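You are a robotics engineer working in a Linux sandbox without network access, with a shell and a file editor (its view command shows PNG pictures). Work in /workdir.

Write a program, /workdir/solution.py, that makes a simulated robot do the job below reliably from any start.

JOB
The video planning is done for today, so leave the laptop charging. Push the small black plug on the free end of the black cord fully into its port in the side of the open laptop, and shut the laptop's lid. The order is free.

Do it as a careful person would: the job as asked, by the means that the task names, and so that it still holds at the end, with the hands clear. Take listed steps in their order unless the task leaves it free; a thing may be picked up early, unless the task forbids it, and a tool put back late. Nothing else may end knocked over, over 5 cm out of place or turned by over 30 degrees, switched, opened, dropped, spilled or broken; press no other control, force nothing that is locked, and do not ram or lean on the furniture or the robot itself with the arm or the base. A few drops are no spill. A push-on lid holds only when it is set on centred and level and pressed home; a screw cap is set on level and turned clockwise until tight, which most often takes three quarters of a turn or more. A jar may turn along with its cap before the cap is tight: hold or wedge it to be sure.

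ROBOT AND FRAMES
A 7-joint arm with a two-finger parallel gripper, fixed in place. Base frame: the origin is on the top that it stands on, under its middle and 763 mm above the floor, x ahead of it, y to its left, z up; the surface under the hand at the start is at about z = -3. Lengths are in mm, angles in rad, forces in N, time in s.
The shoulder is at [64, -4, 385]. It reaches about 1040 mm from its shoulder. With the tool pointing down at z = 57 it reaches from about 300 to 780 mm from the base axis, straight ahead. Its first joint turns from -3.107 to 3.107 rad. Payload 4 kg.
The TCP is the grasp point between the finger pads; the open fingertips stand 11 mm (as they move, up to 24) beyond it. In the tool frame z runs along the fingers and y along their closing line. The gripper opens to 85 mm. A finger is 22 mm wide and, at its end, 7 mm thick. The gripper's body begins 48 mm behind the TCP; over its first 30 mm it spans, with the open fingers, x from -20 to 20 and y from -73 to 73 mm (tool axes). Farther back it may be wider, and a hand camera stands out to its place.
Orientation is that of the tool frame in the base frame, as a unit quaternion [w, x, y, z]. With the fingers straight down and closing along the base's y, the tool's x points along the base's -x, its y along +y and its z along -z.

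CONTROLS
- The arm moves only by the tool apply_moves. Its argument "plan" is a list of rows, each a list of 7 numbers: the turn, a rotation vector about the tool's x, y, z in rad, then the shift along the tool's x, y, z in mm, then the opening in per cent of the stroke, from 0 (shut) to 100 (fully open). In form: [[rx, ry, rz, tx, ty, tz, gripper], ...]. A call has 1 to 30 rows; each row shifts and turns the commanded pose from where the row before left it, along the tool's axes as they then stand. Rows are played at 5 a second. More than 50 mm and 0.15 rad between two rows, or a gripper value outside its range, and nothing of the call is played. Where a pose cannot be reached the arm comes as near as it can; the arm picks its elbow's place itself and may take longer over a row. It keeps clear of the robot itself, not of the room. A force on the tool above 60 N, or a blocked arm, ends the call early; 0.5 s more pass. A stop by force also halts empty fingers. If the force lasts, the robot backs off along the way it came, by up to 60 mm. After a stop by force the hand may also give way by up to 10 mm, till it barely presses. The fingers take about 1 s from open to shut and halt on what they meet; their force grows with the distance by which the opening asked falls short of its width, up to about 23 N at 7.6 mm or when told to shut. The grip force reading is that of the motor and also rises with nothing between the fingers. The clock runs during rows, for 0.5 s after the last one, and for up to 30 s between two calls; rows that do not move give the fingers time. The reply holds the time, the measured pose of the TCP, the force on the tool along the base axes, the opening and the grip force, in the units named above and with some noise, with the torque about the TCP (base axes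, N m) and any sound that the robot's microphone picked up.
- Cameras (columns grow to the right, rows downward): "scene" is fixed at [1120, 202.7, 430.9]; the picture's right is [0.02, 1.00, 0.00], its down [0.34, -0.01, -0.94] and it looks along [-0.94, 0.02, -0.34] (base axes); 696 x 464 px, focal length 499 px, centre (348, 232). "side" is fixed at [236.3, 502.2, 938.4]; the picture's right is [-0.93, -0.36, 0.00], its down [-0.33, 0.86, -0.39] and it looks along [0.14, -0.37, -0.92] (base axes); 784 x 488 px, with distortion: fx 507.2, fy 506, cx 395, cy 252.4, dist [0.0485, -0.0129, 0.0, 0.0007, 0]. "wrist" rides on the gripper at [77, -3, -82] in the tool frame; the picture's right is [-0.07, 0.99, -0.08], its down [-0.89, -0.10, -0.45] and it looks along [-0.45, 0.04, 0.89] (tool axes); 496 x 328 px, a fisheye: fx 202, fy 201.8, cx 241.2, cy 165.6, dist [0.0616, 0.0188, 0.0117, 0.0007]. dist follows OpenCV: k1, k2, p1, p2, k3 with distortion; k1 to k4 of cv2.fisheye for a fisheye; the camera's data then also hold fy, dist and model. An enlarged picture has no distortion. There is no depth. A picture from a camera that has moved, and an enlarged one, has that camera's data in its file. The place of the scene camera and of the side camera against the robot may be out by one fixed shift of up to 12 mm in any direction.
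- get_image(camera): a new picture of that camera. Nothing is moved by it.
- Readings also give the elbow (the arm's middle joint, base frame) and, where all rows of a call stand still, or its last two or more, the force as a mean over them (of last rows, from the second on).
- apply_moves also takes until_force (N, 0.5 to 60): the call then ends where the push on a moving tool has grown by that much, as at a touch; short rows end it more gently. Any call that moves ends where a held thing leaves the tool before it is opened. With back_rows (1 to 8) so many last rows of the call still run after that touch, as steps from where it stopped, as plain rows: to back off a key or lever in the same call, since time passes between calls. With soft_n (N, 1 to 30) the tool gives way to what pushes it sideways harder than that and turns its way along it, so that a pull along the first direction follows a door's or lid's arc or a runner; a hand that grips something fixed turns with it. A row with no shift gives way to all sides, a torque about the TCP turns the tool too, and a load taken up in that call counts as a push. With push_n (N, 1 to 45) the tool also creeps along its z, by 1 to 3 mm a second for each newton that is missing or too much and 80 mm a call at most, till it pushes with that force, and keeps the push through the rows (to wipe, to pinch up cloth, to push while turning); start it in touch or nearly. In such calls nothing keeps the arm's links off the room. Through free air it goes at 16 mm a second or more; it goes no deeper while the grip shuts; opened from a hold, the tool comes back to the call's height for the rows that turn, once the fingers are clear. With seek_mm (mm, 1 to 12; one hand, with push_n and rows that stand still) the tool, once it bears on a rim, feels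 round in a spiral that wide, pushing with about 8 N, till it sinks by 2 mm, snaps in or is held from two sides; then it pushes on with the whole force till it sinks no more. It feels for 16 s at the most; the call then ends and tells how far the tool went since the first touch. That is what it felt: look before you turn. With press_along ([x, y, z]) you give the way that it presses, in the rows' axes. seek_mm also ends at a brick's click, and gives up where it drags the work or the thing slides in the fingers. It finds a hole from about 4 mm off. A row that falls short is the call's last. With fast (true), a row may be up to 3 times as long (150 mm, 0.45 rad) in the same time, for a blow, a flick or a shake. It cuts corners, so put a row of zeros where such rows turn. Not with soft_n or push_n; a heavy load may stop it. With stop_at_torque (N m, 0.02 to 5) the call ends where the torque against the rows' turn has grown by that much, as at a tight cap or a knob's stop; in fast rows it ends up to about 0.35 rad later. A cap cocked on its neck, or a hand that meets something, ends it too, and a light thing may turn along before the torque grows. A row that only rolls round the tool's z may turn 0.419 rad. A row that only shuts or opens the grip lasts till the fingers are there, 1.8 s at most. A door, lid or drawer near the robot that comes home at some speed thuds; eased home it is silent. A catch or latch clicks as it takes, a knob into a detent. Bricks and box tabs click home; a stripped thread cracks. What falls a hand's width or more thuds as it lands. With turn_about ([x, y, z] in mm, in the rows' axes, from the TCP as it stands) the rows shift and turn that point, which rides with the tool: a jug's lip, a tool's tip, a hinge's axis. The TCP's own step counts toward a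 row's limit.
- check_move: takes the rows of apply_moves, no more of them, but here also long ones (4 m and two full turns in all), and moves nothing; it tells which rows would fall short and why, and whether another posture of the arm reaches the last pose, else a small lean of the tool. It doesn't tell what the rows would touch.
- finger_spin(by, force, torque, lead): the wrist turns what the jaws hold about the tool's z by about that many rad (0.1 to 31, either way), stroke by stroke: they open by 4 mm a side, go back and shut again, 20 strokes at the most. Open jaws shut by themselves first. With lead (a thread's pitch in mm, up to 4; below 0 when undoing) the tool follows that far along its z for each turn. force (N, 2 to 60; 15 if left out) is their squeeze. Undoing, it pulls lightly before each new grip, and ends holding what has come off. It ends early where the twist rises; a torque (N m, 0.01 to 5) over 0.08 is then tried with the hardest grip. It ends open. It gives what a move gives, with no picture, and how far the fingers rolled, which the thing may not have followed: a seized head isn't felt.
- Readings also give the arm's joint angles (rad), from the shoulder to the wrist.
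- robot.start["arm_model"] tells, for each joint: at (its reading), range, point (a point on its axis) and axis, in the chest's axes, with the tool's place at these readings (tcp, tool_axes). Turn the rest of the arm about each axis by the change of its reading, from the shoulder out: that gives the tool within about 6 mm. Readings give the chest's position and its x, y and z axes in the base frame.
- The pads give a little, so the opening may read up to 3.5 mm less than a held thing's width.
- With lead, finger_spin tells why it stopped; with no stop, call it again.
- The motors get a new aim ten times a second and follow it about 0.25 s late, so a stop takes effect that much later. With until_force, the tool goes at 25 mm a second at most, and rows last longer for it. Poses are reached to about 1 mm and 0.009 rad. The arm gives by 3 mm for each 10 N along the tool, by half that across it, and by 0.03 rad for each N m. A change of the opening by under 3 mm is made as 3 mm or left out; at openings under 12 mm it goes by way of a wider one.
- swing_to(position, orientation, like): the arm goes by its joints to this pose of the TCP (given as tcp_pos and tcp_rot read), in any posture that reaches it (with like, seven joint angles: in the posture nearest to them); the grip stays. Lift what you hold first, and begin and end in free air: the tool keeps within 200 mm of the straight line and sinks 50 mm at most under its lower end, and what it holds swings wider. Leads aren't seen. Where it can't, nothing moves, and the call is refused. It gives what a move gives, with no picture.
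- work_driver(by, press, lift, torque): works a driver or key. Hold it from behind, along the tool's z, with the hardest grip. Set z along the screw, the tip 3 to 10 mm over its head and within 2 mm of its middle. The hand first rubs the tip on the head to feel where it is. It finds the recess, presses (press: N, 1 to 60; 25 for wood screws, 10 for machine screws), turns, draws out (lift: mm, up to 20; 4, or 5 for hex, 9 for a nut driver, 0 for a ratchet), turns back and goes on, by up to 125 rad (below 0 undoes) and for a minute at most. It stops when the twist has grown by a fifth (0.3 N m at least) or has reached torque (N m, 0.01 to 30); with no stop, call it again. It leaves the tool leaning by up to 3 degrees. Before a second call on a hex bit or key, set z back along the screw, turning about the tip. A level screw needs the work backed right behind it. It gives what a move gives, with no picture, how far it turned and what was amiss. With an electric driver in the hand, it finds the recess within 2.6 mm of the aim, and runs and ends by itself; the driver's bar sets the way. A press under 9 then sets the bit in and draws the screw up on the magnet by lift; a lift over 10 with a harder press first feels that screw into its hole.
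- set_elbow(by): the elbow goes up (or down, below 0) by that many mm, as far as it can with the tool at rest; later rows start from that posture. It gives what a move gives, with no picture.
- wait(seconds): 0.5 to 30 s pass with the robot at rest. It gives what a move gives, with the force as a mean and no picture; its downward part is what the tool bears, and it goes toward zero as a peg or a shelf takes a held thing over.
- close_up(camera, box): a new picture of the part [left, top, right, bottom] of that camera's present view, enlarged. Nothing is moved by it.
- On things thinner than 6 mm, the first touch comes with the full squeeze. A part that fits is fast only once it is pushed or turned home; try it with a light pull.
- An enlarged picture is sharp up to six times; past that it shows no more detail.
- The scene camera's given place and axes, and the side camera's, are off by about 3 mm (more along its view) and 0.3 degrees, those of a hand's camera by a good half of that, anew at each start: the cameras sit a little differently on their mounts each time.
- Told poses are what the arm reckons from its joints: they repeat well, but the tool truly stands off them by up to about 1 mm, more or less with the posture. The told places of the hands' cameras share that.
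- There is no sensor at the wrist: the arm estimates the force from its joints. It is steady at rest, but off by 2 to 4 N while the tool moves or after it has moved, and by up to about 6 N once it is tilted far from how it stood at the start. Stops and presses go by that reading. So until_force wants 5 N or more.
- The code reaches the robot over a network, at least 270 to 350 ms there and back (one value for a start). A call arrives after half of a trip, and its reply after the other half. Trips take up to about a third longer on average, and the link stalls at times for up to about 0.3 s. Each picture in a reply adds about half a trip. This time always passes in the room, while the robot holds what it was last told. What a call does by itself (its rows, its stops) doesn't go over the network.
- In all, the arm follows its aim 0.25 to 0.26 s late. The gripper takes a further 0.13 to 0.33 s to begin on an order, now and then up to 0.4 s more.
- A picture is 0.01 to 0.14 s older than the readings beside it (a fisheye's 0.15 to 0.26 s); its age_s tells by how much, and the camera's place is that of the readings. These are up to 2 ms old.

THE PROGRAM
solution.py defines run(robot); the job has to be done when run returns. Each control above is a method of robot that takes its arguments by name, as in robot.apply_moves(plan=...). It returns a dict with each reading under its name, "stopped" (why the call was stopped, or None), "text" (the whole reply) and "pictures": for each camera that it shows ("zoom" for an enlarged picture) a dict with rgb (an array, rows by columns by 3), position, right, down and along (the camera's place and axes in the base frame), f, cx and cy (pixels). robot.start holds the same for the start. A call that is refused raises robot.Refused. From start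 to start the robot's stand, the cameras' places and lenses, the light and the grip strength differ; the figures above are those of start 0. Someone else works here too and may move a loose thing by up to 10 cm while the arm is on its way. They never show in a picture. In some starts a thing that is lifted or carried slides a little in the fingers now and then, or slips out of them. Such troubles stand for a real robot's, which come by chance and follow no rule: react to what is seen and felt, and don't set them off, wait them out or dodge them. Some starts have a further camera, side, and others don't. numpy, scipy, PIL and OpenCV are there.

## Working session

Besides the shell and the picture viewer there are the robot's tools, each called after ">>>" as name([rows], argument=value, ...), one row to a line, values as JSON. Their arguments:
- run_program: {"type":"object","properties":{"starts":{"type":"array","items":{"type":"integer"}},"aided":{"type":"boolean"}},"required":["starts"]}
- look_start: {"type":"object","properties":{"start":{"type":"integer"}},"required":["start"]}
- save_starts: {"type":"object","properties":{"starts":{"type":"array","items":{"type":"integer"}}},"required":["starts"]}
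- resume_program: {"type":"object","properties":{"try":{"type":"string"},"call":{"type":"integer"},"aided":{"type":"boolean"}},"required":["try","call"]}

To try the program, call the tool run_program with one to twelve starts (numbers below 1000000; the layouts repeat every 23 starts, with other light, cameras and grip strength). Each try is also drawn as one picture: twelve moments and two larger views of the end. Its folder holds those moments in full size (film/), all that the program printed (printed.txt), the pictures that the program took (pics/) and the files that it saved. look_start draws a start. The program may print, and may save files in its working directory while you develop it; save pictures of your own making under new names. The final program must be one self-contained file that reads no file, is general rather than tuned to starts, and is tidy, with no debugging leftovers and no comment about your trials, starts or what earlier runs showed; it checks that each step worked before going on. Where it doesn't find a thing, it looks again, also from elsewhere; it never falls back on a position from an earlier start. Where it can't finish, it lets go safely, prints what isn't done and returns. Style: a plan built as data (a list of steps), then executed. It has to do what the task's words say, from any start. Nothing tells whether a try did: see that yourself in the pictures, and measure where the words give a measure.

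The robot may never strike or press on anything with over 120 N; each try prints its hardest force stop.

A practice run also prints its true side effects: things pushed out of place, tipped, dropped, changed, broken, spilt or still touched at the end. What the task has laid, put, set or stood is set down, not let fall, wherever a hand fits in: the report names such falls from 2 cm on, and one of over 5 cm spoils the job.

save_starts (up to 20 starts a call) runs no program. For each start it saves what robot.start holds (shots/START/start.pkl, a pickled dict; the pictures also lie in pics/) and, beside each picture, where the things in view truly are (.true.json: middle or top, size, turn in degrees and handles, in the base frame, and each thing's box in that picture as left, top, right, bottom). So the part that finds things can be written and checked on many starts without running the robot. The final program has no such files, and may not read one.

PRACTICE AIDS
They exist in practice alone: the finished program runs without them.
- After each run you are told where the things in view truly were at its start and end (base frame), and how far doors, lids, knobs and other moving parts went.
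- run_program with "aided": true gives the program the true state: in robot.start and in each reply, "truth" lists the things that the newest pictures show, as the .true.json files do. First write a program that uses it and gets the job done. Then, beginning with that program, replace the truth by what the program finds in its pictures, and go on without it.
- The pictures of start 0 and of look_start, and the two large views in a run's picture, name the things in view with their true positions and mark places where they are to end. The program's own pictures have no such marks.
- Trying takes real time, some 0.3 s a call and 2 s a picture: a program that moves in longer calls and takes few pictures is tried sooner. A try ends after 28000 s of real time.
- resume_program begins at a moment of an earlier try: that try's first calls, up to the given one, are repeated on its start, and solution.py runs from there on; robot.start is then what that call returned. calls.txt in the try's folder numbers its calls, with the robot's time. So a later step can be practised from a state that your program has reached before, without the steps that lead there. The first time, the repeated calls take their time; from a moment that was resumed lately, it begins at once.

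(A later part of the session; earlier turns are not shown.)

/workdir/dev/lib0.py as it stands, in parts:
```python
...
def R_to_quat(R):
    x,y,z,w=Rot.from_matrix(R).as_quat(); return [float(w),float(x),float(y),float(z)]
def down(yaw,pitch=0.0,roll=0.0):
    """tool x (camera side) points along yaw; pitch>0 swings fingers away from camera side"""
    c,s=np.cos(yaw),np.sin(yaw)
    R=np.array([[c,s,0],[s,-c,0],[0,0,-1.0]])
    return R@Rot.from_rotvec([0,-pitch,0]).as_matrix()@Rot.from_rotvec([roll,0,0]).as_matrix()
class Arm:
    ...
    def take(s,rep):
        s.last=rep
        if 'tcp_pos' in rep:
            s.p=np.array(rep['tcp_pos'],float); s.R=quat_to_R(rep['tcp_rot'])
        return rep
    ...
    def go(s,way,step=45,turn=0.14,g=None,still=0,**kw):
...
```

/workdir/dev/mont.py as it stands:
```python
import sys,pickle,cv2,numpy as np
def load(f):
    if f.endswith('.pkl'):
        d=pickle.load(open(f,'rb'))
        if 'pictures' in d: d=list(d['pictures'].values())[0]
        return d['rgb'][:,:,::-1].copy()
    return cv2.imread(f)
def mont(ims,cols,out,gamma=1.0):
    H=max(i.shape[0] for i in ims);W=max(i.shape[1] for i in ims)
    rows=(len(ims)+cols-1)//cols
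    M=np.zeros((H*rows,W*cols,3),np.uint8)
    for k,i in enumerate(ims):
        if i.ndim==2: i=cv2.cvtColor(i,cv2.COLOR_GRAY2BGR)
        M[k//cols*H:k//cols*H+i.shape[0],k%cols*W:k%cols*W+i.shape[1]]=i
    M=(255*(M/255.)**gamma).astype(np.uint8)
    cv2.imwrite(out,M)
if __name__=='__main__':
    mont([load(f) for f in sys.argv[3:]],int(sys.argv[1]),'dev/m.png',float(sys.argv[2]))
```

>>> resume_program(try="runs/007_start1", call=34, aided=true)

```text
start 1: the program crashed; ended at 43 s after 0 calls; force stops 0; side effects: charging plug is still touched; picture: runs/013_start1/film.png
truly, at the start (base frame, mm): charging plug middle [633.0, 260.0, -4.0], turned 56.0 degrees; laptop lid middle [394.0, 380.0, 82.0], turned to 127.4 degrees (shut 0.0, open 127.0); delete key middle [446.0, 198.0, 2.0], slid to -0.0 (shut 0.0, open 1.0); left arrow key middle [464.0, 196.0, 2.0], slid to -0.0 (shut 0.0, open 1.0); full stop key middle [443.0, 217.0, 2.0], slid to -0.0 (shut 0.0, open 1.0); slash key middle [462.0, 214.0, 2.0], slid to -0.0 (shut 0.0, open 1.0); right alt key middle [424.0, 200.0, 2.0], slid to -0.0 (shut 0.0, open 1.0); comma key middle [424.0, 219.0, 2.0], slid to -0.0 (shut 0.0, open 1.0); semicolon key middle [454.0, 234.0, 2.0], slid to -0.0 (shut 0.0, open 1.0); up arrow key middle [484.0, 198.0, 2.0], slid to -0.0 (shut 0.0, open 1.0); down arrow key middle [483.0, 189.0, 2.0], slid to -0.0 (shut 0.0, open 1.0); l key middle [436.0, 236.0, 2.0], slid to -0.0 (shut 0.0, open 1.0); quote key middle [473.0, 232.0, 2.0], slid to -0.0 (shut 0.0, open 1.0); right shift key middle [492.0, 211.0, 2.0], slid to -0.0 (shut 0.0, open 1.0); m key middle [405.0, 221.0, 2.0], slid to -0.0 (shut 0.0, open 1.0); k key middle [417.0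, 238.0, 2.0], slid to -0.0 (shut 0.0, open 1.0)
truly, at the end (base frame, mm): charging plug middle [560.0, 247.0, -4.0], turned 84.0 degrees; laptop lid middle [394.0, 380.0, 82.0], turned to 127.4 degrees (shut 0.0, open 127.0); backslash key middle [508.0, 246.0, 2.0], slid to -0.0 (shut 0.0, open 1.0); power key middle [512.0, 279.0, 2.0], slid to -0.0 (shut 0.0, open 1.0); backspace key middle [506.0, 265.0, 2.0], slid to -0.0 (shut 0.0, open 1.0); enter key middle [499.0, 229.0, 2.0], slid to -0.0 (shut 0.0, open 1.0); right bracket key middle [490.0, 248.0, 2.0], slid to -0.0 (shut 0.0, open 1.0); volume up key middle [493.0, 281.0, 2.0], slid to -0.0 (shut 0.0, open 1.0); right shift key middle [492.0, 211.0, 2.0], slid to -0.0 (shut 0.0, open 1.0); right arrow key middle [502.0, 191.0, 2.0], slid to -0.0 (shut 0.0, open 1.0); equals key middle [482.0, 268.0, 2.0], slid to -0.0 (shut 0.0, open 1.0); quote key middle [473.0, 232.0, 2.0], slid to -0.0 (shut 0.0, open 1.0); left bracket key middle [471.0, 251.0, 2.0], slid to -0.0 (shut 0.0, open 1.0); up arrow key middle [484.0, 198.0, 2.0], slid to -0.0 (shut 0.0, open 1.0); volume down key middle [474.0, 283.0, 2.0], slid to -0.0 (shut 0.0, open 1.0); down arrow key middle [483.0, 189.0, 2.0], slid to -0.0 (shut 0.0, open 1.0)
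truly, parts that move: laptop lid turns from 0 (shut) to 127 (open) degrees: 127.4 at the start, 127.4 to 127.4 on the way, 127.4 at the end; delete key slides from 0 (shut) to 1 (open) mm: -0 at the start, -0 to -0 on the way, -0 at the end; left arrow key slides from 0 (shut) to 1 (open) mm: -0 at the start, -0 to -0 on the way, -0 at the end; full stop key slides from 0 (shut) to 1 (open) mm: -0 at the start, -0 to -0 on the way, -0 at the end; slash key slides from 0 (shut) to 1 (open) mm: -0 at the start, -0 to -0 on the way, -0 at the end; right alt key slides from 0 (shut) to 1 (open) mm: -0 at the start, -0 to -0 on the way, -0 at the end; comma key slides from 0 (shut) to 1 (open) mm: -0 at the start, -0 to -0 on the way, -0 at the end; semicolon key slides from 0 (shut) to 1 (open) mm: -0 at the start, -0 to -0 on the way, -0 at the end
Traceback (most recent call last):
  File "solution.py", line 77, in run
    A=Arm(robot); A.g=0; tr(robot.start)
                         ~~^^^^^^^^^^^^^
  File "solution.py", line 75, in tr
    return round((T['charging plug']['centre']-np.array(T['laptop charging port']['centre']))@ax,1),T['laptop lid']['pivot'],T['laptop lid']['now']
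                                                        ~^^^^^^^^^^^^^^^^^^^^^^^^
KeyError: 'laptop charging port'
```

```bash
cd /workdir && cat $(ls -d runs/* | tail -1)/log.txt
```

```text
(no output)
```

```bash
cd /workdir && sed -i "s/np.array(T\['laptop charging port'\]\['centre'\]))@ax,1)/piv)@ax-165,1)/" dev/e11.py && cat dev/lib0.py dev/e11.py > solution.py
```

```text
(no output)
```

>>> resume_program(try="runs/007_start1", call=34, aided=true)

```text
start 1: the program ran to its end; ended at 66 s after 13 calls; force stops 0; side effects: none; picture: runs/014_start1/film.png
truly, at the start (base frame, mm): charging plug middle [633.0, 260.0, -4.0], turned 56.0 degrees; laptop lid middle [394.0, 380.0, 82.0], turned to 127.4 degrees (shut 0.0, open 127.0); delete key middle [446.0, 198.0, 2.0], slid to -0.0 (shut 0.0, open 1.0); left arrow key middle [464.0, 196.0, 2.0], slid to -0.0 (shut 0.0, open 1.0); full stop key middle [443.0, 217.0, 2.0], slid to -0.0 (shut 0.0, open 1.0); slash key middle [462.0, 214.0, 2.0], slid to -0.0 (shut 0.0, open 1.0); right alt key middle [424.0, 200.0, 2.0], slid to -0.0 (shut 0.0, open 1.0); comma key middle [424.0, 219.0, 2.0], slid to -0.0 (shut 0.0, open 1.0); semicolon key middle [454.0, 234.0, 2.0], slid to -0.0 (shut 0.0, open 1.0); up arrow key middle [484.0, 198.0, 2.0], slid to -0.0 (shut 0.0, open 1.0); down arrow key middle [483.0, 189.0, 2.0], slid to -0.0 (shut 0.0, open 1.0); l key middle [436.0, 236.0, 2.0], slid to -0.0 (shut 0.0, open 1.0); quote key middle [473.0, 232.0, 2.0], slid to -0.0 (shut 0.0, open 1.0); right shift key middle [492.0, 211.0, 2.0], slid to -0.0 (shut 0.0, open 1.0); m key middle [405.0, 221.0, 2.0], slid to -0.0 (shut 0.0, open 1.0); k key middle [417.0, 238.0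, 2.0], slid to -0.0 (shut 0.0, open 1.0)
truly, at the end (base frame, mm): charging plug middle [558.0, 247.0, -4.0], turned 82.0 degrees; laptop lid middle [394.0, 380.0, 82.0], turned to 127.4 degrees (shut 0.0, open 127.0); felt pen middle [734.0, 122.0, -4.0], turned 0.0 degrees; resin pendant middle [858.0, 224.0, -5.0], turned 46.0 degrees; felt pen middle [776.0, 109.0, -4.0], turned 5.0 degrees; uv lamp middle [886.0, 335.0, 32.0], turned -6.0 degrees; lid middle [733.0, 62.0, -2.0], turned 0.0 degrees; uv lamp start key middle [932.0, 300.0, 74.0], slid to -0.0 (shut 0.0, open 2.0); lid middle [781.0, 49.0, -2.0], turned 5.0 degrees; resin pendant middle [948.0, 180.0, -5.0], turned 28.0 degrees; usb stick middle [630.0, 72.0, -5.0], turned 25.0 degrees; art brush middle [932.0, 122.0, -4.0], turned -14.0 degrees; pencil middle [918.0, 75.0, -5.0], turned -9.0 degrees; charger cord middle [710.0, 447.0, 0.0]; lid middle [1018.0, 260.0, 37.0], turned -49.0 degrees; backslash key middle [508.0, 247.0, 2.0], slid to -0.0 (shut 0.0, open 1.0)
truly, parts that move: laptop lid turns from 0 (shut) to 127 (open) degrees: 127.4 at the start, 127.4 to 127.4 on the way, 127.4 at the end; delete key slides from 0 (shut) to 1 (open) mm: -0 at the start, -0 to -0 on the way, -0 at the end; left arrow key slides from 0 (shut) to 1 (open) mm: -0 at the start, -0 to -0 on the way, -0 at the end; full stop key slides from 0 (shut) to 1 (open) mm: -0 at the start, -0 to -0 on the way, -0 at the end; slash key slides from 0 (shut) to 1 (open) mm: -0 at the start, -0 to -0 on the way, -0 at the end; right alt key slides from 0 (shut) to 1 (open) mm: -0 at the start, -0 to -0 on the way, -0 at the end; comma key slides from 0 (shut) to 1 (open) mm: -0 at the start, -0 to -0 on the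 way, -0 at the end; semicolon key slides from 0 (shut) to 1 (open) mm: -0 at the start, -0 to -0 on the way, -0 at the end
```

```bash
cd /workdir && cat $(ls -d runs/* | tail -1)/log.txt
```

```text
pre [-0.5 -0.2  1.2] -0.6 [ 0.5  0.6 -0.9] None (np.float64(11.0), [387.0, 312.0, 2.0], 127.4) None
(15, 4) [-12.9  -0.6   0.1] 1.9 [ 3.3 -0.1 -2.9] snap (np.float64(0.1), [386.0, 312.0, 2.0], 127.4) None
time_s: 46.2
tcp_pos: [548.3, 248.1, 18.4]
tcp_rot: [-0.002, 0.998, -0.055, 0.006]
contact_force: [3.4, 0.0, -2.9]
mean force: [3.32, -0.08, -2.93]
wrist_torque: [-0.35, -0.12, -0.18]
grip_width: 10.8
gripper_force: 95.5
joint angles: [0.515, 1.065, 0.082, 1.485, -0.126, 0.583, -0.482]
elbow: [383.0, 177.1, 588.1]
joints allow a turn about the tool's z of: [3.316, -4.363]
chest position: [0.1, -0.0, 384.9]
chest axes: [[1.0, 0.0, 0.0], [0.0, 1.0, 0.0], [0.0, 0.0, 1.0]]
heard: snap
pull [-13.   -0.6   0.1] -0.1 [ 2.   0.4 -2.7] None (np.float64(0.1), [386.0, 312.0, 2.0], 127.4) None
pull [-12.5  -0.    0.2] -1.6 [-1.8 -0.2 -1.8] None (np.float64(-0.0), [386.0, 312.0, 2.0], 127.4) None
pull [-10.2   0.1  -0.2] -1.3 [-2.9  1.4 -2.9] None (np.float64(3.1), [386.0, 313.0, 2.0], 127.4) None
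pull [-7.8  0.  -0.2] -0.9 [-1.6  2.1 -3.4] None (np.float64(5.1), [386.0, 313.0, 2.0], 127.4) None
pull [-5.4 -0.5 -0.2] -0.5 [-1.   1.5 -3.2] None (np.float64(7.1), [386.0, 312.0, 2.0], 127.4) None
pull [-3.1 -0.3 -0.1] -0.2 [-0.8  0.9 -2.6] pop (np.float64(10.0), [386.0, 312.0, 2.0], 127.4) None
pull [-0.8 -0.3  1.2] 0.1 [-0.   1.   0.3] None (np.float64(12.0), [386.0, 312.0, 2.0], 127.4) None
pull [ 0.3 -0.7  0.9] -0.8 [0.4 0.4 0.9] None (np.float64(13.1), [386.0, 312.0, 2.0], 127.4) None
time_s: 66.0
tcp_pos: [761.8, 223.5, 69.6]
tcp_rot: [-0.003, 0.998, -0.055, 0.002]
contact_force: [-0.4, -0.5, -0.6]
wrist_torque: [-0.08, -0.11, -0.1]
grip_width: 29.2
gripper_force: 0.1
joint angles: [0.307, 1.559, 0.14, 0.044, -0.143, 1.534, -0.412]
elbow: [463.0, 122.0, 388.9]
out of reach, approached as far as the arm can: row 5 (row 5: joint 4 at its end (1 is at the shoulder); short by 49.0 mm and 0.0 rad)
joints allow a turn about the tool's z of: [2.618, -3.316]
chest position: [0.1, -0.0, 384.9]
chest axes: [[1.0, 0.0, 0.0], [0.0, 1.0, 0.0], [0.0, 0.0, 1.0]]
```

```bash
cd /workdir && cat > dev/e11.py <<'EOF'
import builtins
LOG=open('log.txt','w')
def print(*a): builtins.print(*a,file=LOG,flush=True)
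T={}
up=np.array([0,0,1.])
def tr(rep):
    for t in rep['truth']: T[t['name']]=t
    lid=T['laptop lid']; piv=np.array(lid['pivot']); ax=-np.array(lid['axis']); ax/=np.linalg.norm(ax)
    return float(round((T['charging plug']['centre']-piv)@ax-165,1)),T['laptop lid']['pivot'],T['laptop lid']['axis']
def run(robot):
    A=Arm(robot); A.g=0; tr(robot.start)
    ly=np.radians(-6.3); R=down(ly); ax=R[:,0]; back=np.cross(up,ax)
    A.cp=np.array([563.4,247.1,18.]); A.cR=R; p0=A.cp-ax*2
    loc=lambda: np.round(np.array([ax,back,up])@(A.p+A.R@[-27,0,21]-p0-R@[-27,0,21]),1)
    def rp(tag,rep): print(tag,loc(),np.round((A.p-A.cp)@ax,1),np.round(rep.get('mean force',rep['contact_force']),1),rep.get('heard'),tr(rep),T.get('laptop charging port',{}).get('centre'),rep['stopped'])
    piv0=np.array(T['laptop lid']['pivot'])
    rp('pre',A.go([(p0+up*1+back*4,R)],still=1))
    rp('miss',A.go([(A.cp-ax*15,R)],step=4,still=2))
    rp('more',A.go([(A.cp-ax*4,R)],step=1,still=2))
    rp('back',A.go([(A.cp+ax*8,R)],step=4,still=2))
    sh=T['laptop lid']['pivot']-piv0
    port=np.array(T['laptop charging port']['centre']); sh=port-[532,250,-2]; sh[2]=0
    rp('pre',A.go([(p0+up*0.7+sh,R)],still=1))
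    for d,st in [(15,4),(8,4),(8,8),(12,12)]:
        rep=A.go([(A.cp-ax*d,R)],step=st,still=2); rp((d,st),rep)
        if rep.get('heard'): break
    A.go([],g=35,still=1); rp('up',A.go([(A.cp+up*50,R)]))
EOF
cat dev/lib0.py dev/e11.py > solution.py
```

```text
(no output)
```

>>> resume_program(try="runs/007_start1", call=34, aided=true)

```text
start 1: the program crashed; ended at 50 s after 4 calls; force stops 0; side effects: charging plug is still touched; picture: runs/015_start1/film.png
truly, at the start (base frame, mm): charging plug middle [633.0, 260.0, -4.0], turned 56.0 degrees; laptop lid middle [394.0, 380.0, 82.0], turned to 127.4 degrees (shut 0.0, open 127.0); delete key middle [446.0, 198.0, 2.0], slid to -0.0 (shut 0.0, open 1.0); left arrow key middle [464.0, 196.0, 2.0], slid to -0.0 (shut 0.0, open 1.0); full stop key middle [443.0, 217.0, 2.0], slid to -0.0 (shut 0.0, open 1.0); slash key middle [462.0, 214.0, 2.0], slid to -0.0 (shut 0.0, open 1.0); right alt key middle [424.0, 200.0, 2.0], slid to -0.0 (shut 0.0, open 1.0); comma key middle [424.0, 219.0, 2.0], slid to -0.0 (shut 0.0, open 1.0); semicolon key middle [454.0, 234.0, 2.0], slid to -0.0 (shut 0.0, open 1.0); up arrow key middle [484.0, 198.0, 2.0], slid to -0.0 (shut 0.0, open 1.0); down arrow key middle [483.0, 189.0, 2.0], slid to -0.0 (shut 0.0, open 1.0); l key middle [436.0, 236.0, 2.0], slid to -0.0 (shut 0.0, open 1.0); quote key middle [473.0, 232.0, 2.0], slid to -0.0 (shut 0.0, open 1.0); right shift key middle [492.0, 211.0, 2.0], slid to -0.0 (shut 0.0, open 1.0); m key middle [405.0, 221.0, 2.0], slid to -0.0 (shut 0.0, open 1.0); k key middle [417.0, 238.0, 2.0], slid to -0.0 (shut 0.0, open 1.0)
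truly, at the end (base frame, mm): charging plug middle [547.0, 253.0, -2.0], turned 83.0 degrees; laptop lid middle [380.0, 383.0, 82.0], turned to 127.4 degrees (shut 0.0, open 127.0); backslash key middle [492.0, 248.0, 2.0], slid to -0.0 (shut 0.0, open 1.0); power key middle [496.0, 280.0, 2.0], slid to -0.0 (shut 0.0, open 1.0); backspace key middle [489.0, 267.0, 2.0], slid to -0.0 (shut 0.0, open 1.0); enter key middle [482.0, 231.0, 2.0], slid to -0.0 (shut 0.0, open 1.0); right bracket key middle [473.0, 251.0, 2.0], slid to -0.0 (shut 0.0, open 1.0); volume up key middle [477.0, 283.0, 2.0], slid to -0.0 (shut 0.0, open 1.0); right shift key middle [475.0, 213.0, 2.0], slid to -0.0 (shut 0.0, open 1.0); equals key middle [466.0, 270.0, 2.0], slid to -0.0 (shut 0.0, open 1.0); right arrow key middle [485.0, 193.0, 2.0], slid to -0.0 (shut 0.0, open 1.0); quote key middle [457.0, 234.0, 2.0], slid to -0.0 (shut 0.0, open 1.0); left bracket key middle [454.0, 253.0, 2.0], slid to -0.0 (shut 0.0, open 1.0); volume down key middle [458.0, 285.0, 2.0], slid to -0.0 (shut 0.0, open 1.0); up arrow key middle [467.0, 200.0, 2.0], slid to -0.0 (shut 0.0, open 1.0); down arrow key middle [465.0, 191.0, 2.0], slid to -0.0 (shut 0.0, open 1.0)
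truly, parts that move: laptop lid turns from 0 (shut) to 127 (open) degrees: 127.4 at the start, 127.4 to 127.4 on the way, 127.4 at the end; delete key slides from 0 (shut) to 1 (open) mm: -0 at the start, -0 to -0 on the way, -0 at the end; left arrow key slides from 0 (shut) to 1 (open) mm: -0 at the start, -0 to -0 on the way, -0 at the end; full stop key slides from 0 (shut) to 1 (open) mm: -0 at the start, -0 to -0 on the way, -0 at the end; slash key slides from 0 (shut) to 1 (open) mm: -0 at the start, -0 to -0 on the way, -0 at the end; right alt key slides from 0 (shut) to 1 (open) mm: -0 at the start, -0 to -0 on the way, -0 at the end; comma key slides from 0 (shut) to 1 (open) mm: -0 at the start, -0 to -0 on the way, -0 at the end; semicolon key slides from 0 (shut) to 1 (open) mm: -0 at the start, -0 to -0 on the way, -0 at the end
Traceback (most recent call last):
  File "solution.py", line 88, in run
    port=np.array(T['laptop charging port']['centre']); sh=port-[532,250,-2]; sh[2]=0
                  ~^^^^^^^^^^^^^^^^^^^^^^^^
KeyError: 'laptop charging port'
```

```bash
cd /workdir && cat $(ls -d runs/* | tail -1)/log.txt
```

```text
pre [-0.4  3.6  0.2] -0.5 [ 0.4  0.4 -0.6] None (11.7, [387.0, 312.0, 2.0], [-0.99, 0.11, 0.0]) None None
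miss [-15.6   3.5   0.4] -0.6 [ 1.2  0.9 -0.5] None (10.6, [374.0, 315.0, 2.0], [-0.99, 0.13, 0.0]) None None
more [-18.3   4.3   0.3] 0.7 [ 2.4  1.1 -1.6] None (10.6, [371.0, 316.0, 2.0], [-0.99, 0.13, 0.0]) None None
back [-11.3   3.7   0.6] -0.3 [ 0.5  1.9 -1. ] None (17.7, [371.0, 316.0, 2.0], [-0.99, 0.13, 0.0]) None None
```

```bash
cd /workdir && python3 - <<'EOF'
s=open('dev/e11.py').read()
s=s.replace("port=np.array(T['laptop charging port']['centre']); sh=port-[532,250,-2]; sh[2]=0","sh=pt()-pt0; sh[2]=0")
s=s.replace("    piv0=","    def pt():\n        a=-np.array(T['laptop lid']['axis']); a/=np.linalg.norm(a); return T['laptop lid']['pivot']+a*151-np.cross(up,a)*45.5\n    pt0=pt()\n    piv0=")
open('dev/e11.py','w').write(s)
EOF
cat dev/lib0.py dev/e11.py > solution.py
```

```text
(no output)
```

>>> resume_program(try="runs/007_start1", call=34, aided=true)

```text
start 1: the program ran to its end; ended at 59 s after 10 calls; force stops 0; side effects: none; picture: runs/016_start1/film.png
truly, at the start (base frame, mm): charging plug middle [633.0, 260.0, -4.0], turned 56.0 degrees; laptop lid middle [394.0, 380.0, 82.0], turned to 127.4 degrees (shut 0.0, open 127.0); delete key middle [446.0, 198.0, 2.0], slid to -0.0 (shut 0.0, open 1.0); left arrow key middle [464.0, 196.0, 2.0], slid to -0.0 (shut 0.0, open 1.0); full stop key middle [443.0, 217.0, 2.0], slid to -0.0 (shut 0.0, open 1.0); slash key middle [462.0, 214.0, 2.0], slid to -0.0 (shut 0.0, open 1.0); right alt key middle [424.0, 200.0, 2.0], slid to -0.0 (shut 0.0, open 1.0); comma key middle [424.0, 219.0, 2.0], slid to -0.0 (shut 0.0, open 1.0); semicolon key middle [454.0, 234.0, 2.0], slid to -0.0 (shut 0.0, open 1.0); up arrow key middle [484.0, 198.0, 2.0], slid to -0.0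 (shut 0.0, open 1.0); down arrow key middle [483.0, 189.0, 2.0], slid to -0.0 (shut 0.0, open 1.0); l key middle [436.0, 236.0, 2.0], slid to -0.0 (shut 0.0, open 1.0); quote key middle [473.0, 232.0, 2.0], slid to -0.0 (shut 0.0, open 1.0); right shift key middle [492.0, 211.0, 2.0], slid to -0.0 (shut 0.0, open 1.0); m key middle [405.0, 221.0, 2.0], slid to -0.0 (shut 0.0, open 1.0); k key middle [417.0, 238.0, 2.0], slid to -0.0 (shut 0.0, open 1.0)
truly, at the end (base frame, mm): charging plug middle [509.0, 252.0, -3.0], turned 82.0 degrees; laptop lid middle [361.0, 387.0, 82.0], turned to 127.4 degrees (shut 0.0, open 127.0); backslash key middle [471.0, 250.0, 2.0], slid to -0.0 (shut 0.0, open 1.0); backspace key middle [469.0, 269.0, 2.0], slid to -0.0 (shut 0.0, open 1.0); power key middle [476.0, 282.0, 2.0], slid to -0.0 (shut 0.0, open 1.0); enter key middle [461.0, 233.0, 2.0], slid to -0.0 (shut 0.0, open 1.0); right bracket key middle [452.0, 253.0, 2.0], slid to -0.0 (shut 0.0, open 1.0); volume up key middle [457.0, 285.0, 2.0], slid to -0.0 (shut 0.0, open 1.0); right shift key middle [454.0, 215.0, 2.0], slid to -0.0 (shut 0.0, open 1.0); equals key middle [445.0, 273.0, 2.0], slid to -0.0 (shut 0.0, open 1.0); right arrow key middle [463.0, 195.0, 2.0], slid to -0.0 (shut 0.0, open 1.0); quote key middle [435.0, 237.0, 2.0], slid to -0.0 (shut 0.0, open 1.0); left bracket key middle [433.0, 256.0, 2.0], slid to -0.0 (shut 0.0, open 1.0); volume down key middle [438.0, 288.0, 2.0], slid to -0.0 (shut 0.0, open 1.0); up arrow key middle [445.0, 202.0, 2.0], slid to -0.0 (shut 0.0, open 1.0); minus key middle [427.0, 275.0, 2.0], slid to -0.0 (shut 0.0, open 1.0)
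truly, parts that move: laptop lid turns from 0 (shut) to 127 (open) degrees: 127.4 at the start, 127.4 to 127.4 on the way, 127.4 at the end; delete key slides from 0 (shut) to 1 (open) mm: -0 at the start, -0 to -0 on the way, -0 at the end; left arrow key slides from 0 (shut) to 1 (open) mm: -0 at the start, -0 to -0 on the way, -0 at the end; full stop key slides from 0 (shut) to 1 (open) mm: -0 at the start, -0 to -0 on the way, -0 at the end; slash key slides from 0 (shut) to 1 (open) mm: -0 at the start, -0 to -0 on the way, -0 at the end; right alt key slides from 0 (shut) to 1 (open) mm: -0 at the start, -0 to -0 on the way, -0 at the end; comma key slides from 0 (shut) to 1 (open) mm: -0 at the start, -0 to -0 on the way, -0 at the end; semicolon key slides from 0 (shut) to 1 (open) mm: -0 at the start, -0 to -0 on the way, -0 at the end
```

```bash
cd /workdir && cat $(ls -d runs/* | tail -1)/log.txt
```

```text
pre [-0.4  3.6  0.2] -0.5 [ 0.4  0.4 -0.6] None (11.7, [387.0, 312.0, 2.0], [-0.99, 0.11, 0.0]) None None
miss [-15.6   3.5   0.4] -0.6 [ 1.2  0.9 -0.5] None (10.6, [374.0, 315.0, 2.0], [-0.99, 0.13, 0.0]) None None
more [-18.4   4.4   0.2] 0.6 [ 2.5  1.2 -0.8] None (10.6, [371.0, 316.0, 2.0], [-0.99, 0.13, 0.0]) None None
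back [-11.2   3.6   0.8] -0.2 [ 0.7  2.  -0.5] None (17.8, [371.0, 316.0, 2.0], [-0.99, 0.13, 0.0]) None None
pre [-17.6  -0.4   0.7] -0.3 [-0.2  1.2 -0.2] None (11.3, [371.0, 316.0, 2.0], [-0.99, 0.13, 0.0]) None None
(15, 4) [-32.2  -0.9   0.1] 0.1 [ 2.6  0.2 -0.9] None (4.3, [364.0, 317.0, 2.0], [-0.99, 0.13, 0.0]) None None
(8, 4) [-41.2  -0.8   0.1] -0.9 [ 1.1 -0.8 -0.7] None (2.9, [357.0, 319.0, 2.0], [-0.99, 0.14, 0.0]) None None
(8, 8) [-47.8  -0.5   0.1] 0.5 [ 1.7 -0.1 -0.6] snap (1.0, [352.0, 320.0, 2.0], [-0.99, 0.14, 0.0]) None None
up [-48.8  -0.6  50.8] -0.5 [1.2 0.4 1.7] None (1.0, [351.0, 320.0, 2.0], [-0.99, 0.14, 0.0]) None None
```

```bash
cd /workdir
tail -3 runs/016_start1/calls.txt; python3 dev/mont.py 2 0.8 shots/0/pics/000_scene.png shots/10/pics/000_scene.png shots/5/pics/000_scene.png shots/7/pics/000_scene.png
```

```text
42 56.5 s apply_moves
43 57.9 s apply_moves
44 59.2 s apply_moves
```

View /workdir/dev/m.png

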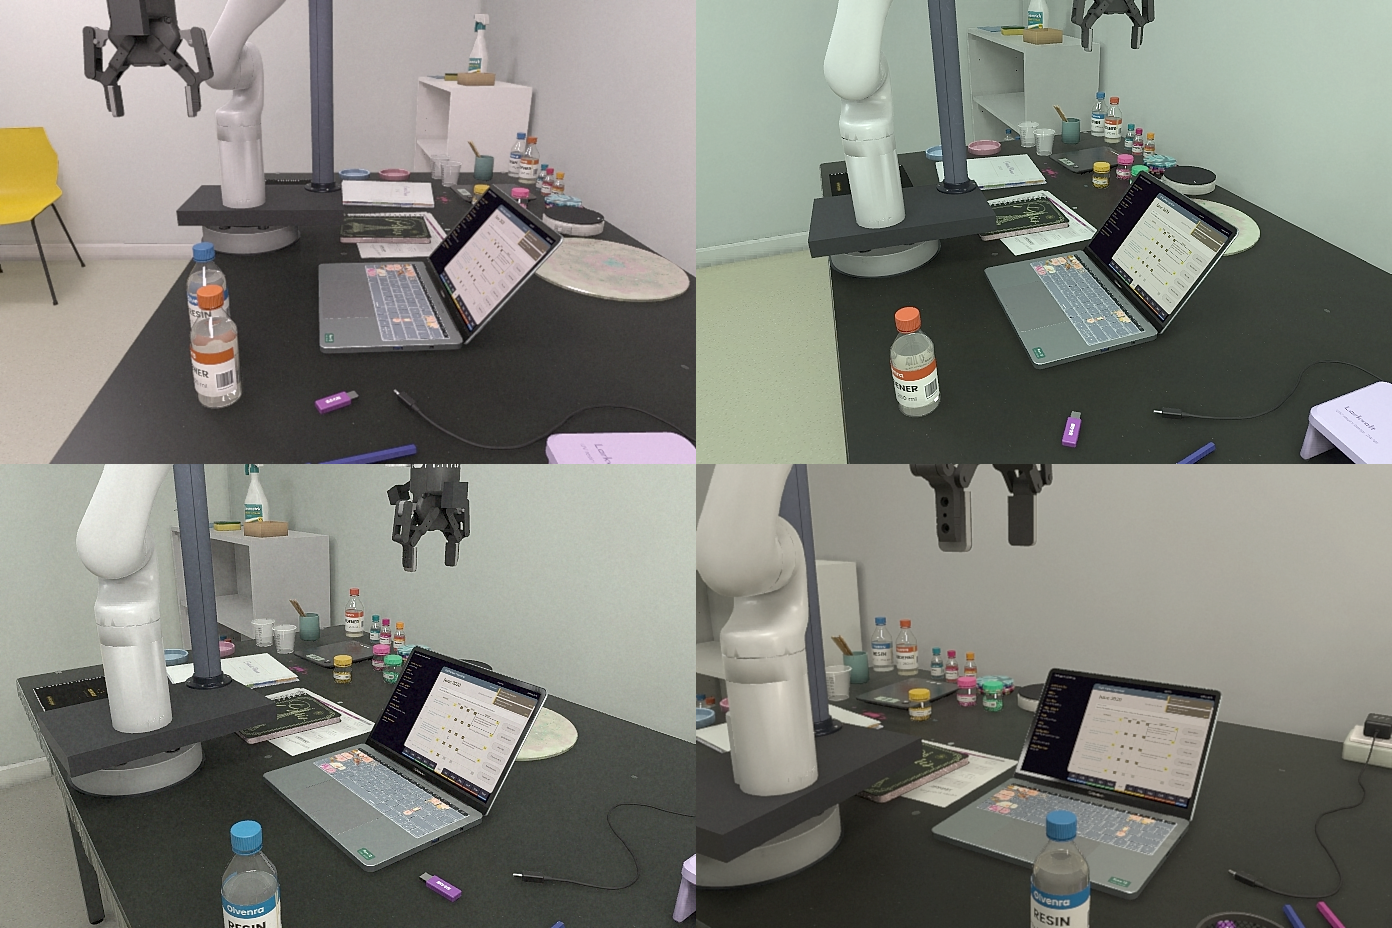

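```bash
cd /workdir && cat > dev/e12.py <<'EOF'
import builtins
LOG=open('log.txt','w')
def print(*a): builtins.print(*a,file=LOG,flush=True)
T={}
def tr(rep):
    for t in rep['truth']: T[t['name']]=t
    return T['laptop lid']['pivot'],T['laptop lid']['now'],T.get('charging plug',{}).get('centre')
up=np.array([0,0,1.])
def lap():
    lid=T['laptop lid']; piv=np.array(lid['pivot']); ax=-np.array(lid['axis']); ax/=np.linalg.norm(ax); return piv,ax,np.cross(up,ax),np.arctan2(ax[1],ax[0])
def run(robot):
    A=Arm(robot); tr(robot.start)
    if A.p[2]<200: A.go([(A.p+[40,0,200],A.R)])
    rep=A.take(robot.swing_to(position=[400,250,370],orientation=R_to_quat(down(0)),like=[0.6, 0.4, 0, 1.4, 0, 1.3, -0.4]))
    A.cp,A.cR=np.array([400,250,370.]),down(0)
    piv,ax,back,ly=lap(); a0=T['laptop lid']['now']; rad=np.radians; L=211
    u=lambda a: -back*np.cos(rad(a))+up*np.sin(rad(a))
    n=lambda a: back*np.sin(rad(a))+up*np.cos(rad(a))
    Rt=lambda b,lean: Rot.from_rotvec(ax*rad(90-b)).as_matrix()@down(ly,-lean)
    def grip(a,d,s,lean,b=None):
        R=Rt(a if b is None else b,lean); E=piv+ax*s+u(a)*L+n(a)*4.3
        return E+Rt(a,lean)[:,2]*max(d,0)+R[:,2]*(min(d,0)-24),R
    def rep_(tag,rep): print(tag,np.round(A.p-A.cp,1),np.round(Rot.from_matrix(A.cR.T@A.R).as_rotvec(),3),rep['contact_force'],rep['grip_width'],rep['stopped'],rep.get('heard'),tr(rep),rep['joint angles'],[v for k,v in rep.items() if 'reach' in k])
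    s,lean=0,0.3
    way=[grip(a0,-40,s,lean,a0-20)]+[grip(a0,44*t,s,lean,a0-20*(1-t)) for t in np.linspace(0,1,4)]
    rep=A.go(way,g=60); rep_('in',rep)
    rep_('shut',A.go([],g=0,still=1))
    rep_('90',A.go([grip(x,44,s,lean) for x in np.linspace(a0,90,13)[1:]]))
    rep_('open',A.go([],g=40,still=1))
    s2=np.clip(410-piv[0],-110,110)
    rep_('over',A.go([grip(90,44,s+(s2-s)*t,lean*(1-t)) for t in np.linspace(0,1,5)[1:]]))
    rep_('shut',A.go([],g=0,still=1))
    rep_('50',A.go([grip(x,44,s2,0) for x in np.linspace(90,50,14)[1:]]))
    rep_('open',A.go([],g=30,still=1))
    rep_('out',A.go([grip(50,-15,s2,0)]))
    R=down(ly); tip=lambda a:(piv+ax*s2*.5+u(a)*170+n(a)*7.3+back*7+up*24.5,R)
    rep_('above',A.go([(A.cp+up*40,Rt(70,0)),(tip(50)[0]+up*70,R),(tip(50)[0]+up*10,R)],g=0))
    rep_('press',A.go([tip(a) for a in np.linspace(50,30,6)]))
    rep_('press',A.go([tip(a) for a in np.linspace(30,4,8)]))
    rep_('home',A.go([tip(-5)],step=3,until_force=8))
    rep_('end',A.go([(A.cp+up*150,R)]))
EOF
cat dev/lib0.py dev/e12.py > solution.py
```

```text
(no output)
```

>>> resume_program(try="runs/016_start1", call=44, aided=true)

```text
start 1: the program ran to its end; ended at 95 s after 16 calls; force stops 0; side effects: none; picture: runs/017_start1/film.png
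truly, at the start (base frame, mm): charging plug middle [633.0, 260.0, -4.0], turned 56.0 degrees; laptop lid middle [394.0, 380.0, 82.0], turned to 127.4 degrees (shut 0.0, open 127.0); delete key middle [446.0, 198.0, 2.0], slid to -0.0 (shut 0.0, open 1.0); left arrow key middle [464.0, 196.0, 2.0], slid to -0.0 (shut 0.0, open 1.0); full stop key middle [443.0, 217.0, 2.0], slid to -0.0 (shut 0.0, open 1.0); slash key middle [462.0, 214.0, 2.0], slid to -0.0 (shut 0.0, open 1.0); right alt key middle [424.0, 200.0, 2.0], slid to -0.0 (shut 0.0, open 1.0); comma key middle [424.0, 219.0, 2.0], slid to -0.0 (shut 0.0, open 1.0); semicolon key middle [454.0, 234.0, 2.0], slid to -0.0 (shut 0.0, open 1.0); up arrow key middle [484.0, 198.0, 2.0], slid to -0.0 (shut 0.0, open 1.0); down arrow key middle [483.0, 189.0, 2.0], slid to -0.0 (shut 0.0, open 1.0); l key middle [436.0, 236.0, 2.0], slid to -0.0 (shut 0.0, open 1.0); quote key middle [473.0, 232.0, 2.0], slid to -0.0 (shut 0.0, open 1.0); right shift key middle [492.0, 211.0, 2.0], slid to -0.0 (shut 0.0, open 1.0); m key middle [405.0, 221.0, 2.0], slid to -0.0 (shut 0.0, open 1.0); k key middle [417.0, 238.0, 2.0], slid to -0.0 (shut 0.0, open 1.0)
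truly, at the end (base frame, mm): charging plug middle [510.0, 253.0, -3.0], turned 82.0 degrees; laptop lid middle [338.0, 216.0, 7.0], turned to -0.0 degrees (shut 0.0, open 127.0); trackpad middle [330.0, 160.0, 1.0], slid to -0.0 (shut 0.0, open 1.0); right alt key middle [387.0, 208.0, 2.0], slid to -0.0 (shut 0.0, open 1.0); space key middle [328.0, 216.0, 2.0], slid to -0.0 (shut 0.0, open 1.0); delete key middle [408.0, 205.0, 2.0], slid to -0.0 (shut 0.0, open 1.0); m key middle [368.0, 229.0, 2.0], slid to -0.0 (shut 0.0, open 1.0); comma key middle [387.0, 226.0, 2.0], slid to -0.0 (shut 0.0, open 1.0); n key middle [349.0, 231.0, 2.0], slid to -0.0 (shut 0.0, open 1.0); laptop middle [338.0, 218.0, -3.0], turned -8.0 degrees; left arrow key middle [427.0, 202.0, 2.0], slid to -0.0 (shut 0.0, open 1.0); full stop key middle [406.0, 224.0, 2.0], slid to -0.0 (shut 0.0, open 1.0); b key middle [330.0, 234.0, 2.0], slid to -0.0 (shut 0.0, open 1.0); k key middle [380.0, 246.0, 2.0], slid to -0.0 (shut 0.0, open 1.0); j key middle [361.0, 248.0, 2.0], slid to -0.0 (shut 0.0, open 1.0); slash key middle [425.0, 221.0, 2.0], slid to -0.0 (shut 0.0, open 1.0)
truly, parts that move: laptop lid turns from 0 (shut) to 127 (open) degrees: 127.4 at the start, -0 to 127.4 on the way, -0 at the end; delete key slides from 0 (shut) to 1 (open) mm: -0 at the start, -0 to -0 on the way, -0 at the end; left arrow key slides from 0 (shut) to 1 (open) mm: -0 at the start, -0 to -0 on the way, -0 at the end; full stop key slides from 0 (shut) to 1 (open) mm: -0 at the start, -0 to -0 on the way, -0 at the end; slash key slides from 0 (shut) to 1 (open) mm: -0 at the start, -0 to -0 on the way, -0 at the end; right alt key slides from 0 (shut) to 1 (open) mm: -0 at the start, -0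 to -0 on the way, -0 at the end; comma key slides from 0 (shut) to 1 (open) mm: -0 at the start, -0 to -0 on the way, -0 at the end; semicolon key slides from 0 (shut) to 1 (open) mm: -0 at the start, -0 to -0 on the way, -0 at the end
```

>>> run_program(starts=[10], aided=true)

```text
start 10: the program ran to its end; ended at 39 s after 15 calls; force stops 0; side effects: none; picture: runs/018_start10/film.png
truly, at the start (base frame, mm): charging plug middle [606.0, 331.0, 3.0], turned 153.0 degrees; laptop lid middle [302.0, 458.0, 89.0], turned to 127.4 degrees (shut 0.0, open 127.0); escape key middle [182.0, 367.0, 10.0], slid to -0.0 (shut 0.0, open 1.0); dim key middle [205.0, 367.0, 10.0], slid to -0.0 (shut 0.0, open 1.0); backtick key middle [177.0, 352.0, 10.0], slid to -0.0 (shut 0.0, open 1.0); one key middle [196.0, 353.0, 10.0], slid to -0.0 (shut 0.0, open 1.0); bright key middle [224.0, 368.0, 10.0], slid to -0.0 (shut 0.0, open 1.0); two key middle [215.0, 354.0, 10.0], slid to -0.0 (shut 0.0, open 1.0); tab key middle [183.0, 334.0, 10.0], slid to -0.0 (shut 0.0, open 1.0); page back key middle [243.0, 369.0, 10.0], slid to -0.0 (shut 0.0, open 1.0); q key middle [207.0, 335.0, 10.0], slid to -0.0 (shut 0.0, open 1.0); three key middle [234.0, 354.0, 10.0], slid to -0.0 (shut 0.0, open 1.0); w key middle [226.0, 336.0, 10.0], slid to -0.0 (shut 0.0, open 1.0); caps lock key middle [186.0, 316.0, 10.0], slid to -0.0 (shut 0.0, open 1.0); page forward key middle [262.0, 369.0, 10.0], slid to -0.0 (shut 0.0, open 1.0); four key middle [253.0, 355.0, 10.0], slid to -0.0 (shut 0.0, open 1.0)
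truly, at the end (base frame, mm): charging plug middle [606.0, 331.0, 3.0], turned 153.0 degrees; laptop lid middle [309.0, 285.0, 14.0], turned to -0.0 degrees (shut 0.0, open 127.0); trackpad middle [311.0, 228.0, 9.0], slid to -0.0 (shut 0.0, open 1.0); right alt key middle [359.0, 285.0, 10.0], slid to -0.0 (shut 0.0, open 1.0); delete key middle [380.0, 286.0, 10.0], slid to -0.0 (shut 0.0, open 1.0); left arrow key middle [399.0, 286.0, 10.0], slid to -0.0 (shut 0.0, open 1.0); comma key middle [356.0, 303.0, 10.0], slid to -0.0 (shut 0.0, open 1.0); full stop key middle [375.0, 304.0, 10.0], slid to -0.0 (shut 0.0, open 1.0); down arrow key middle [418.0, 282.0, 10.0], slid to -0.0 (shut 0.0, open 1.0); m key middle [337.0, 302.0, 10.0], slid to -0.0 (shut 0.0, open 1.0); slash key middle [394.0, 304.0, 10.0], slid to -0.0 (shut 0.0, open 1.0); space key middle [300.0, 283.0, 10.0], slid to -0.0 (shut 0.0, open 1.0); up arrow key middle [418.0, 291.0, 10.0], slid to -0.0 (shut 0.0, open 1.0); n key middle [318.0, 302.0, 10.0], slid to -0.0 (shut 0.0, open 1.0); laptop middle [309.0, 287.0, 4.0], turned 2.0 degrees; l key middle [365.0, 322.0, 10.0], slid to -0.0 (shut 0.0, open 1.0)
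truly, parts that move: laptop lid turns from 0 (shut) to 127 (open) degrees: 127.4 at the start, -0 to 127.4 on the way, -0 at the end; escape key slides from 0 (shut) to 1 (open) mm: -0 at the start, -0 to -0 on the way, -0 at the end; dim key slides from 0 (shut) to 1 (open) mm: -0 at the start, -0 to -0 on the way, -0 at the end; backtick key slides from 0 (shut) to 1 (open) mm: -0 at the start, -0 to -0 on the way, -0 at the end; one key slides from 0 (shut) to 1 (open) mm: -0 at the start, -0 to -0 on the way, -0 at the end; bright key slides from 0 (shut) to 1 (open) mm: -0 at the start, -0 to -0 on the way, -0 at the end; two key slides from 0 (shut) to 1 (open) mm: -0 at the start, -0 to -0 on the way, -0 at the end; tab key slides from 0 (shut) to 1 (open) mm: -0 at the start, -0 to -0 on the way, -0 at the end
```

```bash
cd /workdir && for d in $(ls -d runs/* | tail -2); do cat $d/log.txt; done
```

```text
in [0.4 0.3 0.8] [-0.002  0.001 -0.002] [-2.1, -0.7, 1.2] 51.3 None None ([351.0, 320.0, 2.0], 127.4, [509.0, 252.0, -3.0]) [1.255, 1.223, 0.183, 0.819, 0.295, 1.646, -1.239] []
shut [ 0.   0.4 -0.2] [ 0.001  0.001 -0.002] [-3.0, 1.2, 0.9] 4.3 None None ([351.0, 319.0, 2.0], 127.3, [509.0, 251.0, -3.0]) [1.255, 1.222, 0.182, 0.82, 0.293, 1.642, -1.241] []
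90 [0.1 0.7 0.8] [-0.005  0.002  0.001] [1.2, 1.2, -4.9] 4.3 None None ([352.0, 319.0, 2.0], 90.3, [509.0, 251.0, -3.0]) [1.171, 0.538, 0.209, 1.993, 0.342, 0.52, -1.426] []
open [0.  0.7 0.9] [ 0.004 -0.     0.004] [-0.8, 0.5, 0.7] 34.0 None None ([352.0, 320.0, 2.0], 90.1, [509.0, 251.0, -3.0]) [1.168, 0.534, 0.209, 2.002, 0.34, 0.508, -1.426] []
over [-0.2  1.3  0.3] [ 0.002 -0.004 -0.   ] [1.5, -0.3, -1.0] 34.0 None None ([352.0, 320.0, 2.0], 90.1, [509.0, 251.0, -3.0]) [0.675, 0.637, -0.086, 1.714, 0.066, 0.794, -0.932] []
shut [-0.2  0.6  1.2] [-0.    -0.002  0.002] [1.2, 0.7, 0.3] 4.3 None None ([352.0, 320.0, 2.0], 90.1, [509.0, 251.0, -3.0]) [0.677, 0.635, -0.084, 1.716, 0.066, 0.794, -0.934] []
50 [ 0.  -0.6  1.7] [ 0.007  0.004 -0.005] [-1.3, -1.4, 1.6] 4.3 None None ([352.0, 321.0, 2.0], 49.6, [510.0, 253.0, -3.0]) [-0.637, 0.979, -0.892, 2.32, -0.03, -0.005, -0.047] []
open [ 0.2 -0.3  0.7] [-0.    -0.004  0.002] [-0.2, 0.1, 1.2] 25.9 None None ([352.0, 321.0, 2.0], 49.6, [510.0, 254.0, -3.0]) [-0.627, 0.974, -0.885, 2.311, -0.035, 0.01, -0.054] []
out [-0.6 -0.6  0.8] [-0.003  0.    -0.   ] [0.9, 0.2, 1.0] 25.9 None None ([352.0, 321.0, 2.0], 49.6, [510.0, 254.0, -3.0]) [-0.82, 0.855, -0.993, 2.309, -0.04, 0.202, -0.047] []
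above [0.2 0.4 0.2] [-0.002 -0.002  0.002] [0.1, 0.3, 0.6] 0.0 None None ([352.0, 321.0, 2.0], 49.6, [510.0, 254.0, -3.0]) [0.374, 0.56, -0.337, 2.046, 0.321, 0.586, -1.077] []
press [-0.4  0.2  0.7] [-0.    -0.002  0.004] [0.3, 0.5, 1.9] 0.0 None None ([352.0, 321.0, 2.0], 31.0, [510.0, 254.0, -3.0]) [0.361, 0.649, -0.237, 2.169, 0.403, 0.365, -1.077] []
press [-0.5  0.3  0.2] [-0.    -0.002  0.004] [0.0, 1.1, 0.0] 0.0 None click ([352.0, 321.0, 2.0], -0.0, [510.0, 254.0, -3.0]) [0.433, 0.833, -0.059, 2.229, 0.473, 0.093, -1.087] []
home [0. 0. 0.] [0. 0. 0.] [-1.4, 0.3, 0.8] 0.0 stopped in row 7: the force on the tool changed by as much as was asked; the commanded pose now lies on the row's line, as far along as the tool got None ([352.0, 321.0, 2.0], -0.0, [510.0, 253.0, -3.0]) [0.452, 0.873, -0.031, 2.225, 0.469, 0.051, -1.086] []
end [ 0.  -0.4  0.1] [ 0.003  0.008 -0.006] [0.1, 0.8, -0.1] 0.0 None None ([352.0, 321.0, 2.0], -0.0, [510.0, 253.0, -3.0]) [0.218, 0.468, -0.342, 2.18, 0.311, 0.531, -0.93] []
in [-0.   0.7  0.4] [0.004 0.001 0.   ] [0.3, 1.1, 0.4] 51.1 None None ([304.0, 390.0, 9.0], 127.4, [606.0, 331.0, 3.0]) [1.398, 1.292, 0.15, 0.623, 0.328, 1.754, -1.201] []
shut [ 0.4  0.7 -0.7] [0.006 0.    0.002] [1.1, 2.7, 0.3] 4.3 None None ([304.0, 390.0, 9.0], 127.3, [606.0, 331.0, 3.0]) [1.398, 1.292, 0.15, 0.625, 0.328, 1.751, -1.203] []
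90 [-0.6  0.5 -0.5] [0.006 0.005 0.002] [-2.4, 1.9, -0.7] 4.3 None None ([305.0, 390.0, 9.0], 89.5, [606.0, 331.0, 3.0]) [1.295, 0.56, 0.154, 1.913, 0.363, 0.565, -1.429] []
open [ 0.1 -0.   0.3] [-0.003  0.003  0.003] [-0.6, 0.7, 1.6] 34.1 None None ([305.0, 391.0, 9.0], 89.4, [606.0, 331.0, 3.0]) [1.292, 0.562, 0.15, 1.902, 0.358, 0.583, -1.422] []
over [0.3 0.3 0.2] [ 0.002 -0.004 -0.   ] [-0.7, -0.6, -1.0] 34.1 None None ([305.0, 391.0, 9.0], 89.4, [606.0, 331.0, 3.0]) [0.778, 0.735, -0.115, 1.485, 0.091, 0.93, -0.878] []
shut [ 0.1 -0.2  0.1] [ 0.002 -0.002  0.004] [-1.0, -0.8, -0.7] 4.3 None None ([305.0, 391.0, 9.0], 89.6, [606.0, 331.0, 3.0]) [0.778, 0.731, -0.113, 1.491, 0.091, 0.925, -0.881] []
50 [-0.8  0.9  1.1] [-0.002  0.004  0.   ] [-1.5, 1.7, -0.3] 4.3 None None ([305.0, 390.0, 9.0], 50.1, [606.0, 331.0, 3.0]) [-0.367, 0.962, -0.855, 2.108, -0.129, 0.162, -0.012] []
open [-0.5  0.6  1. ] [-0.002  0.004  0.   ] [1.1, -0.1, -0.4] 25.9 None None ([305.0, 390.0, 9.0], 50.0, [606.0, 331.0, 3.0]) [-0.367, 0.962, -0.855, 2.107, -0.129, 0.166, -0.012] []
out [ 0.2 -0.5  0.9] [-0.004  0.006 -0.   ] [1.0, 0.3, -0.2] 25.9 None None ([305.0, 390.0, 9.0], 50.0, [606.0, 331.0, 3.0]) [-0.517, 0.852, -0.925, 2.105, -0.136, 0.328, 0.0] []
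above [ 0.1 -0.7  1. ] [-0.002 -0.    -0.002] [-0.5, -0.1, 0.1] 0.0 None None ([305.0, 390.0, 9.0], 50.0, [606.0, 331.0, 3.0]) [0.571, 0.602, -0.291, 1.897, 0.265, 0.681, -0.981] []
press [-0.5 -0.7  0.5] [ 0.  0. -0.] [0.5, -0.5, 0.9] 0.0 None None ([305.0, 390.0, 9.0], 30.5, [606.0, 331.0, 3.0]) [0.534, 0.677, -0.232, 2.023, 0.321, 0.476, -0.962] []
press [-0.1 -0.1  0.7] [ 0.     0.    -0.002] [-0.6, -0.7, -0.4] 0.0 None click ([305.0, 390.0, 9.0], -0.0, [606.0, 331.0, 3.0]) [0.559, 0.836, -0.122, 2.082, 0.38, 0.244, -0.967] []
home [0. 0. 0.] [0. 0. 0.] [0.4, -0.4, 1.1] 0.0 stopped in row 7: the force on the tool changed by as much as was asked; the commanded pose now lies on the row's line, as far along as the tool got None ([305.0, 390.0, 9.0], -0.0, [606.0, 331.0, 3.0]) [0.571, 0.869, -0.101, 2.079, 0.38, 0.211, -0.969] []
end [ 0.1 -0.5 -0.3] [-0.002  0.002 -0.002] [0.2, 0.2, 0.0] 0.0 None None ([305.0, 390.0, 9.0], -0.0, [606.0, 331.0, 3.0]) [0.429, 0.515, -0.293, 2.025, 0.246, 0.635, -0.846] []
```

```bash
cd /workdir
python3 dev/mont.py 4 0.8 $(for i in 1 2 3 4 5 6 7 8 9 10 11 12; do echo runs/007_start$i/a.pkl; done)
```

```text
(no output)
```

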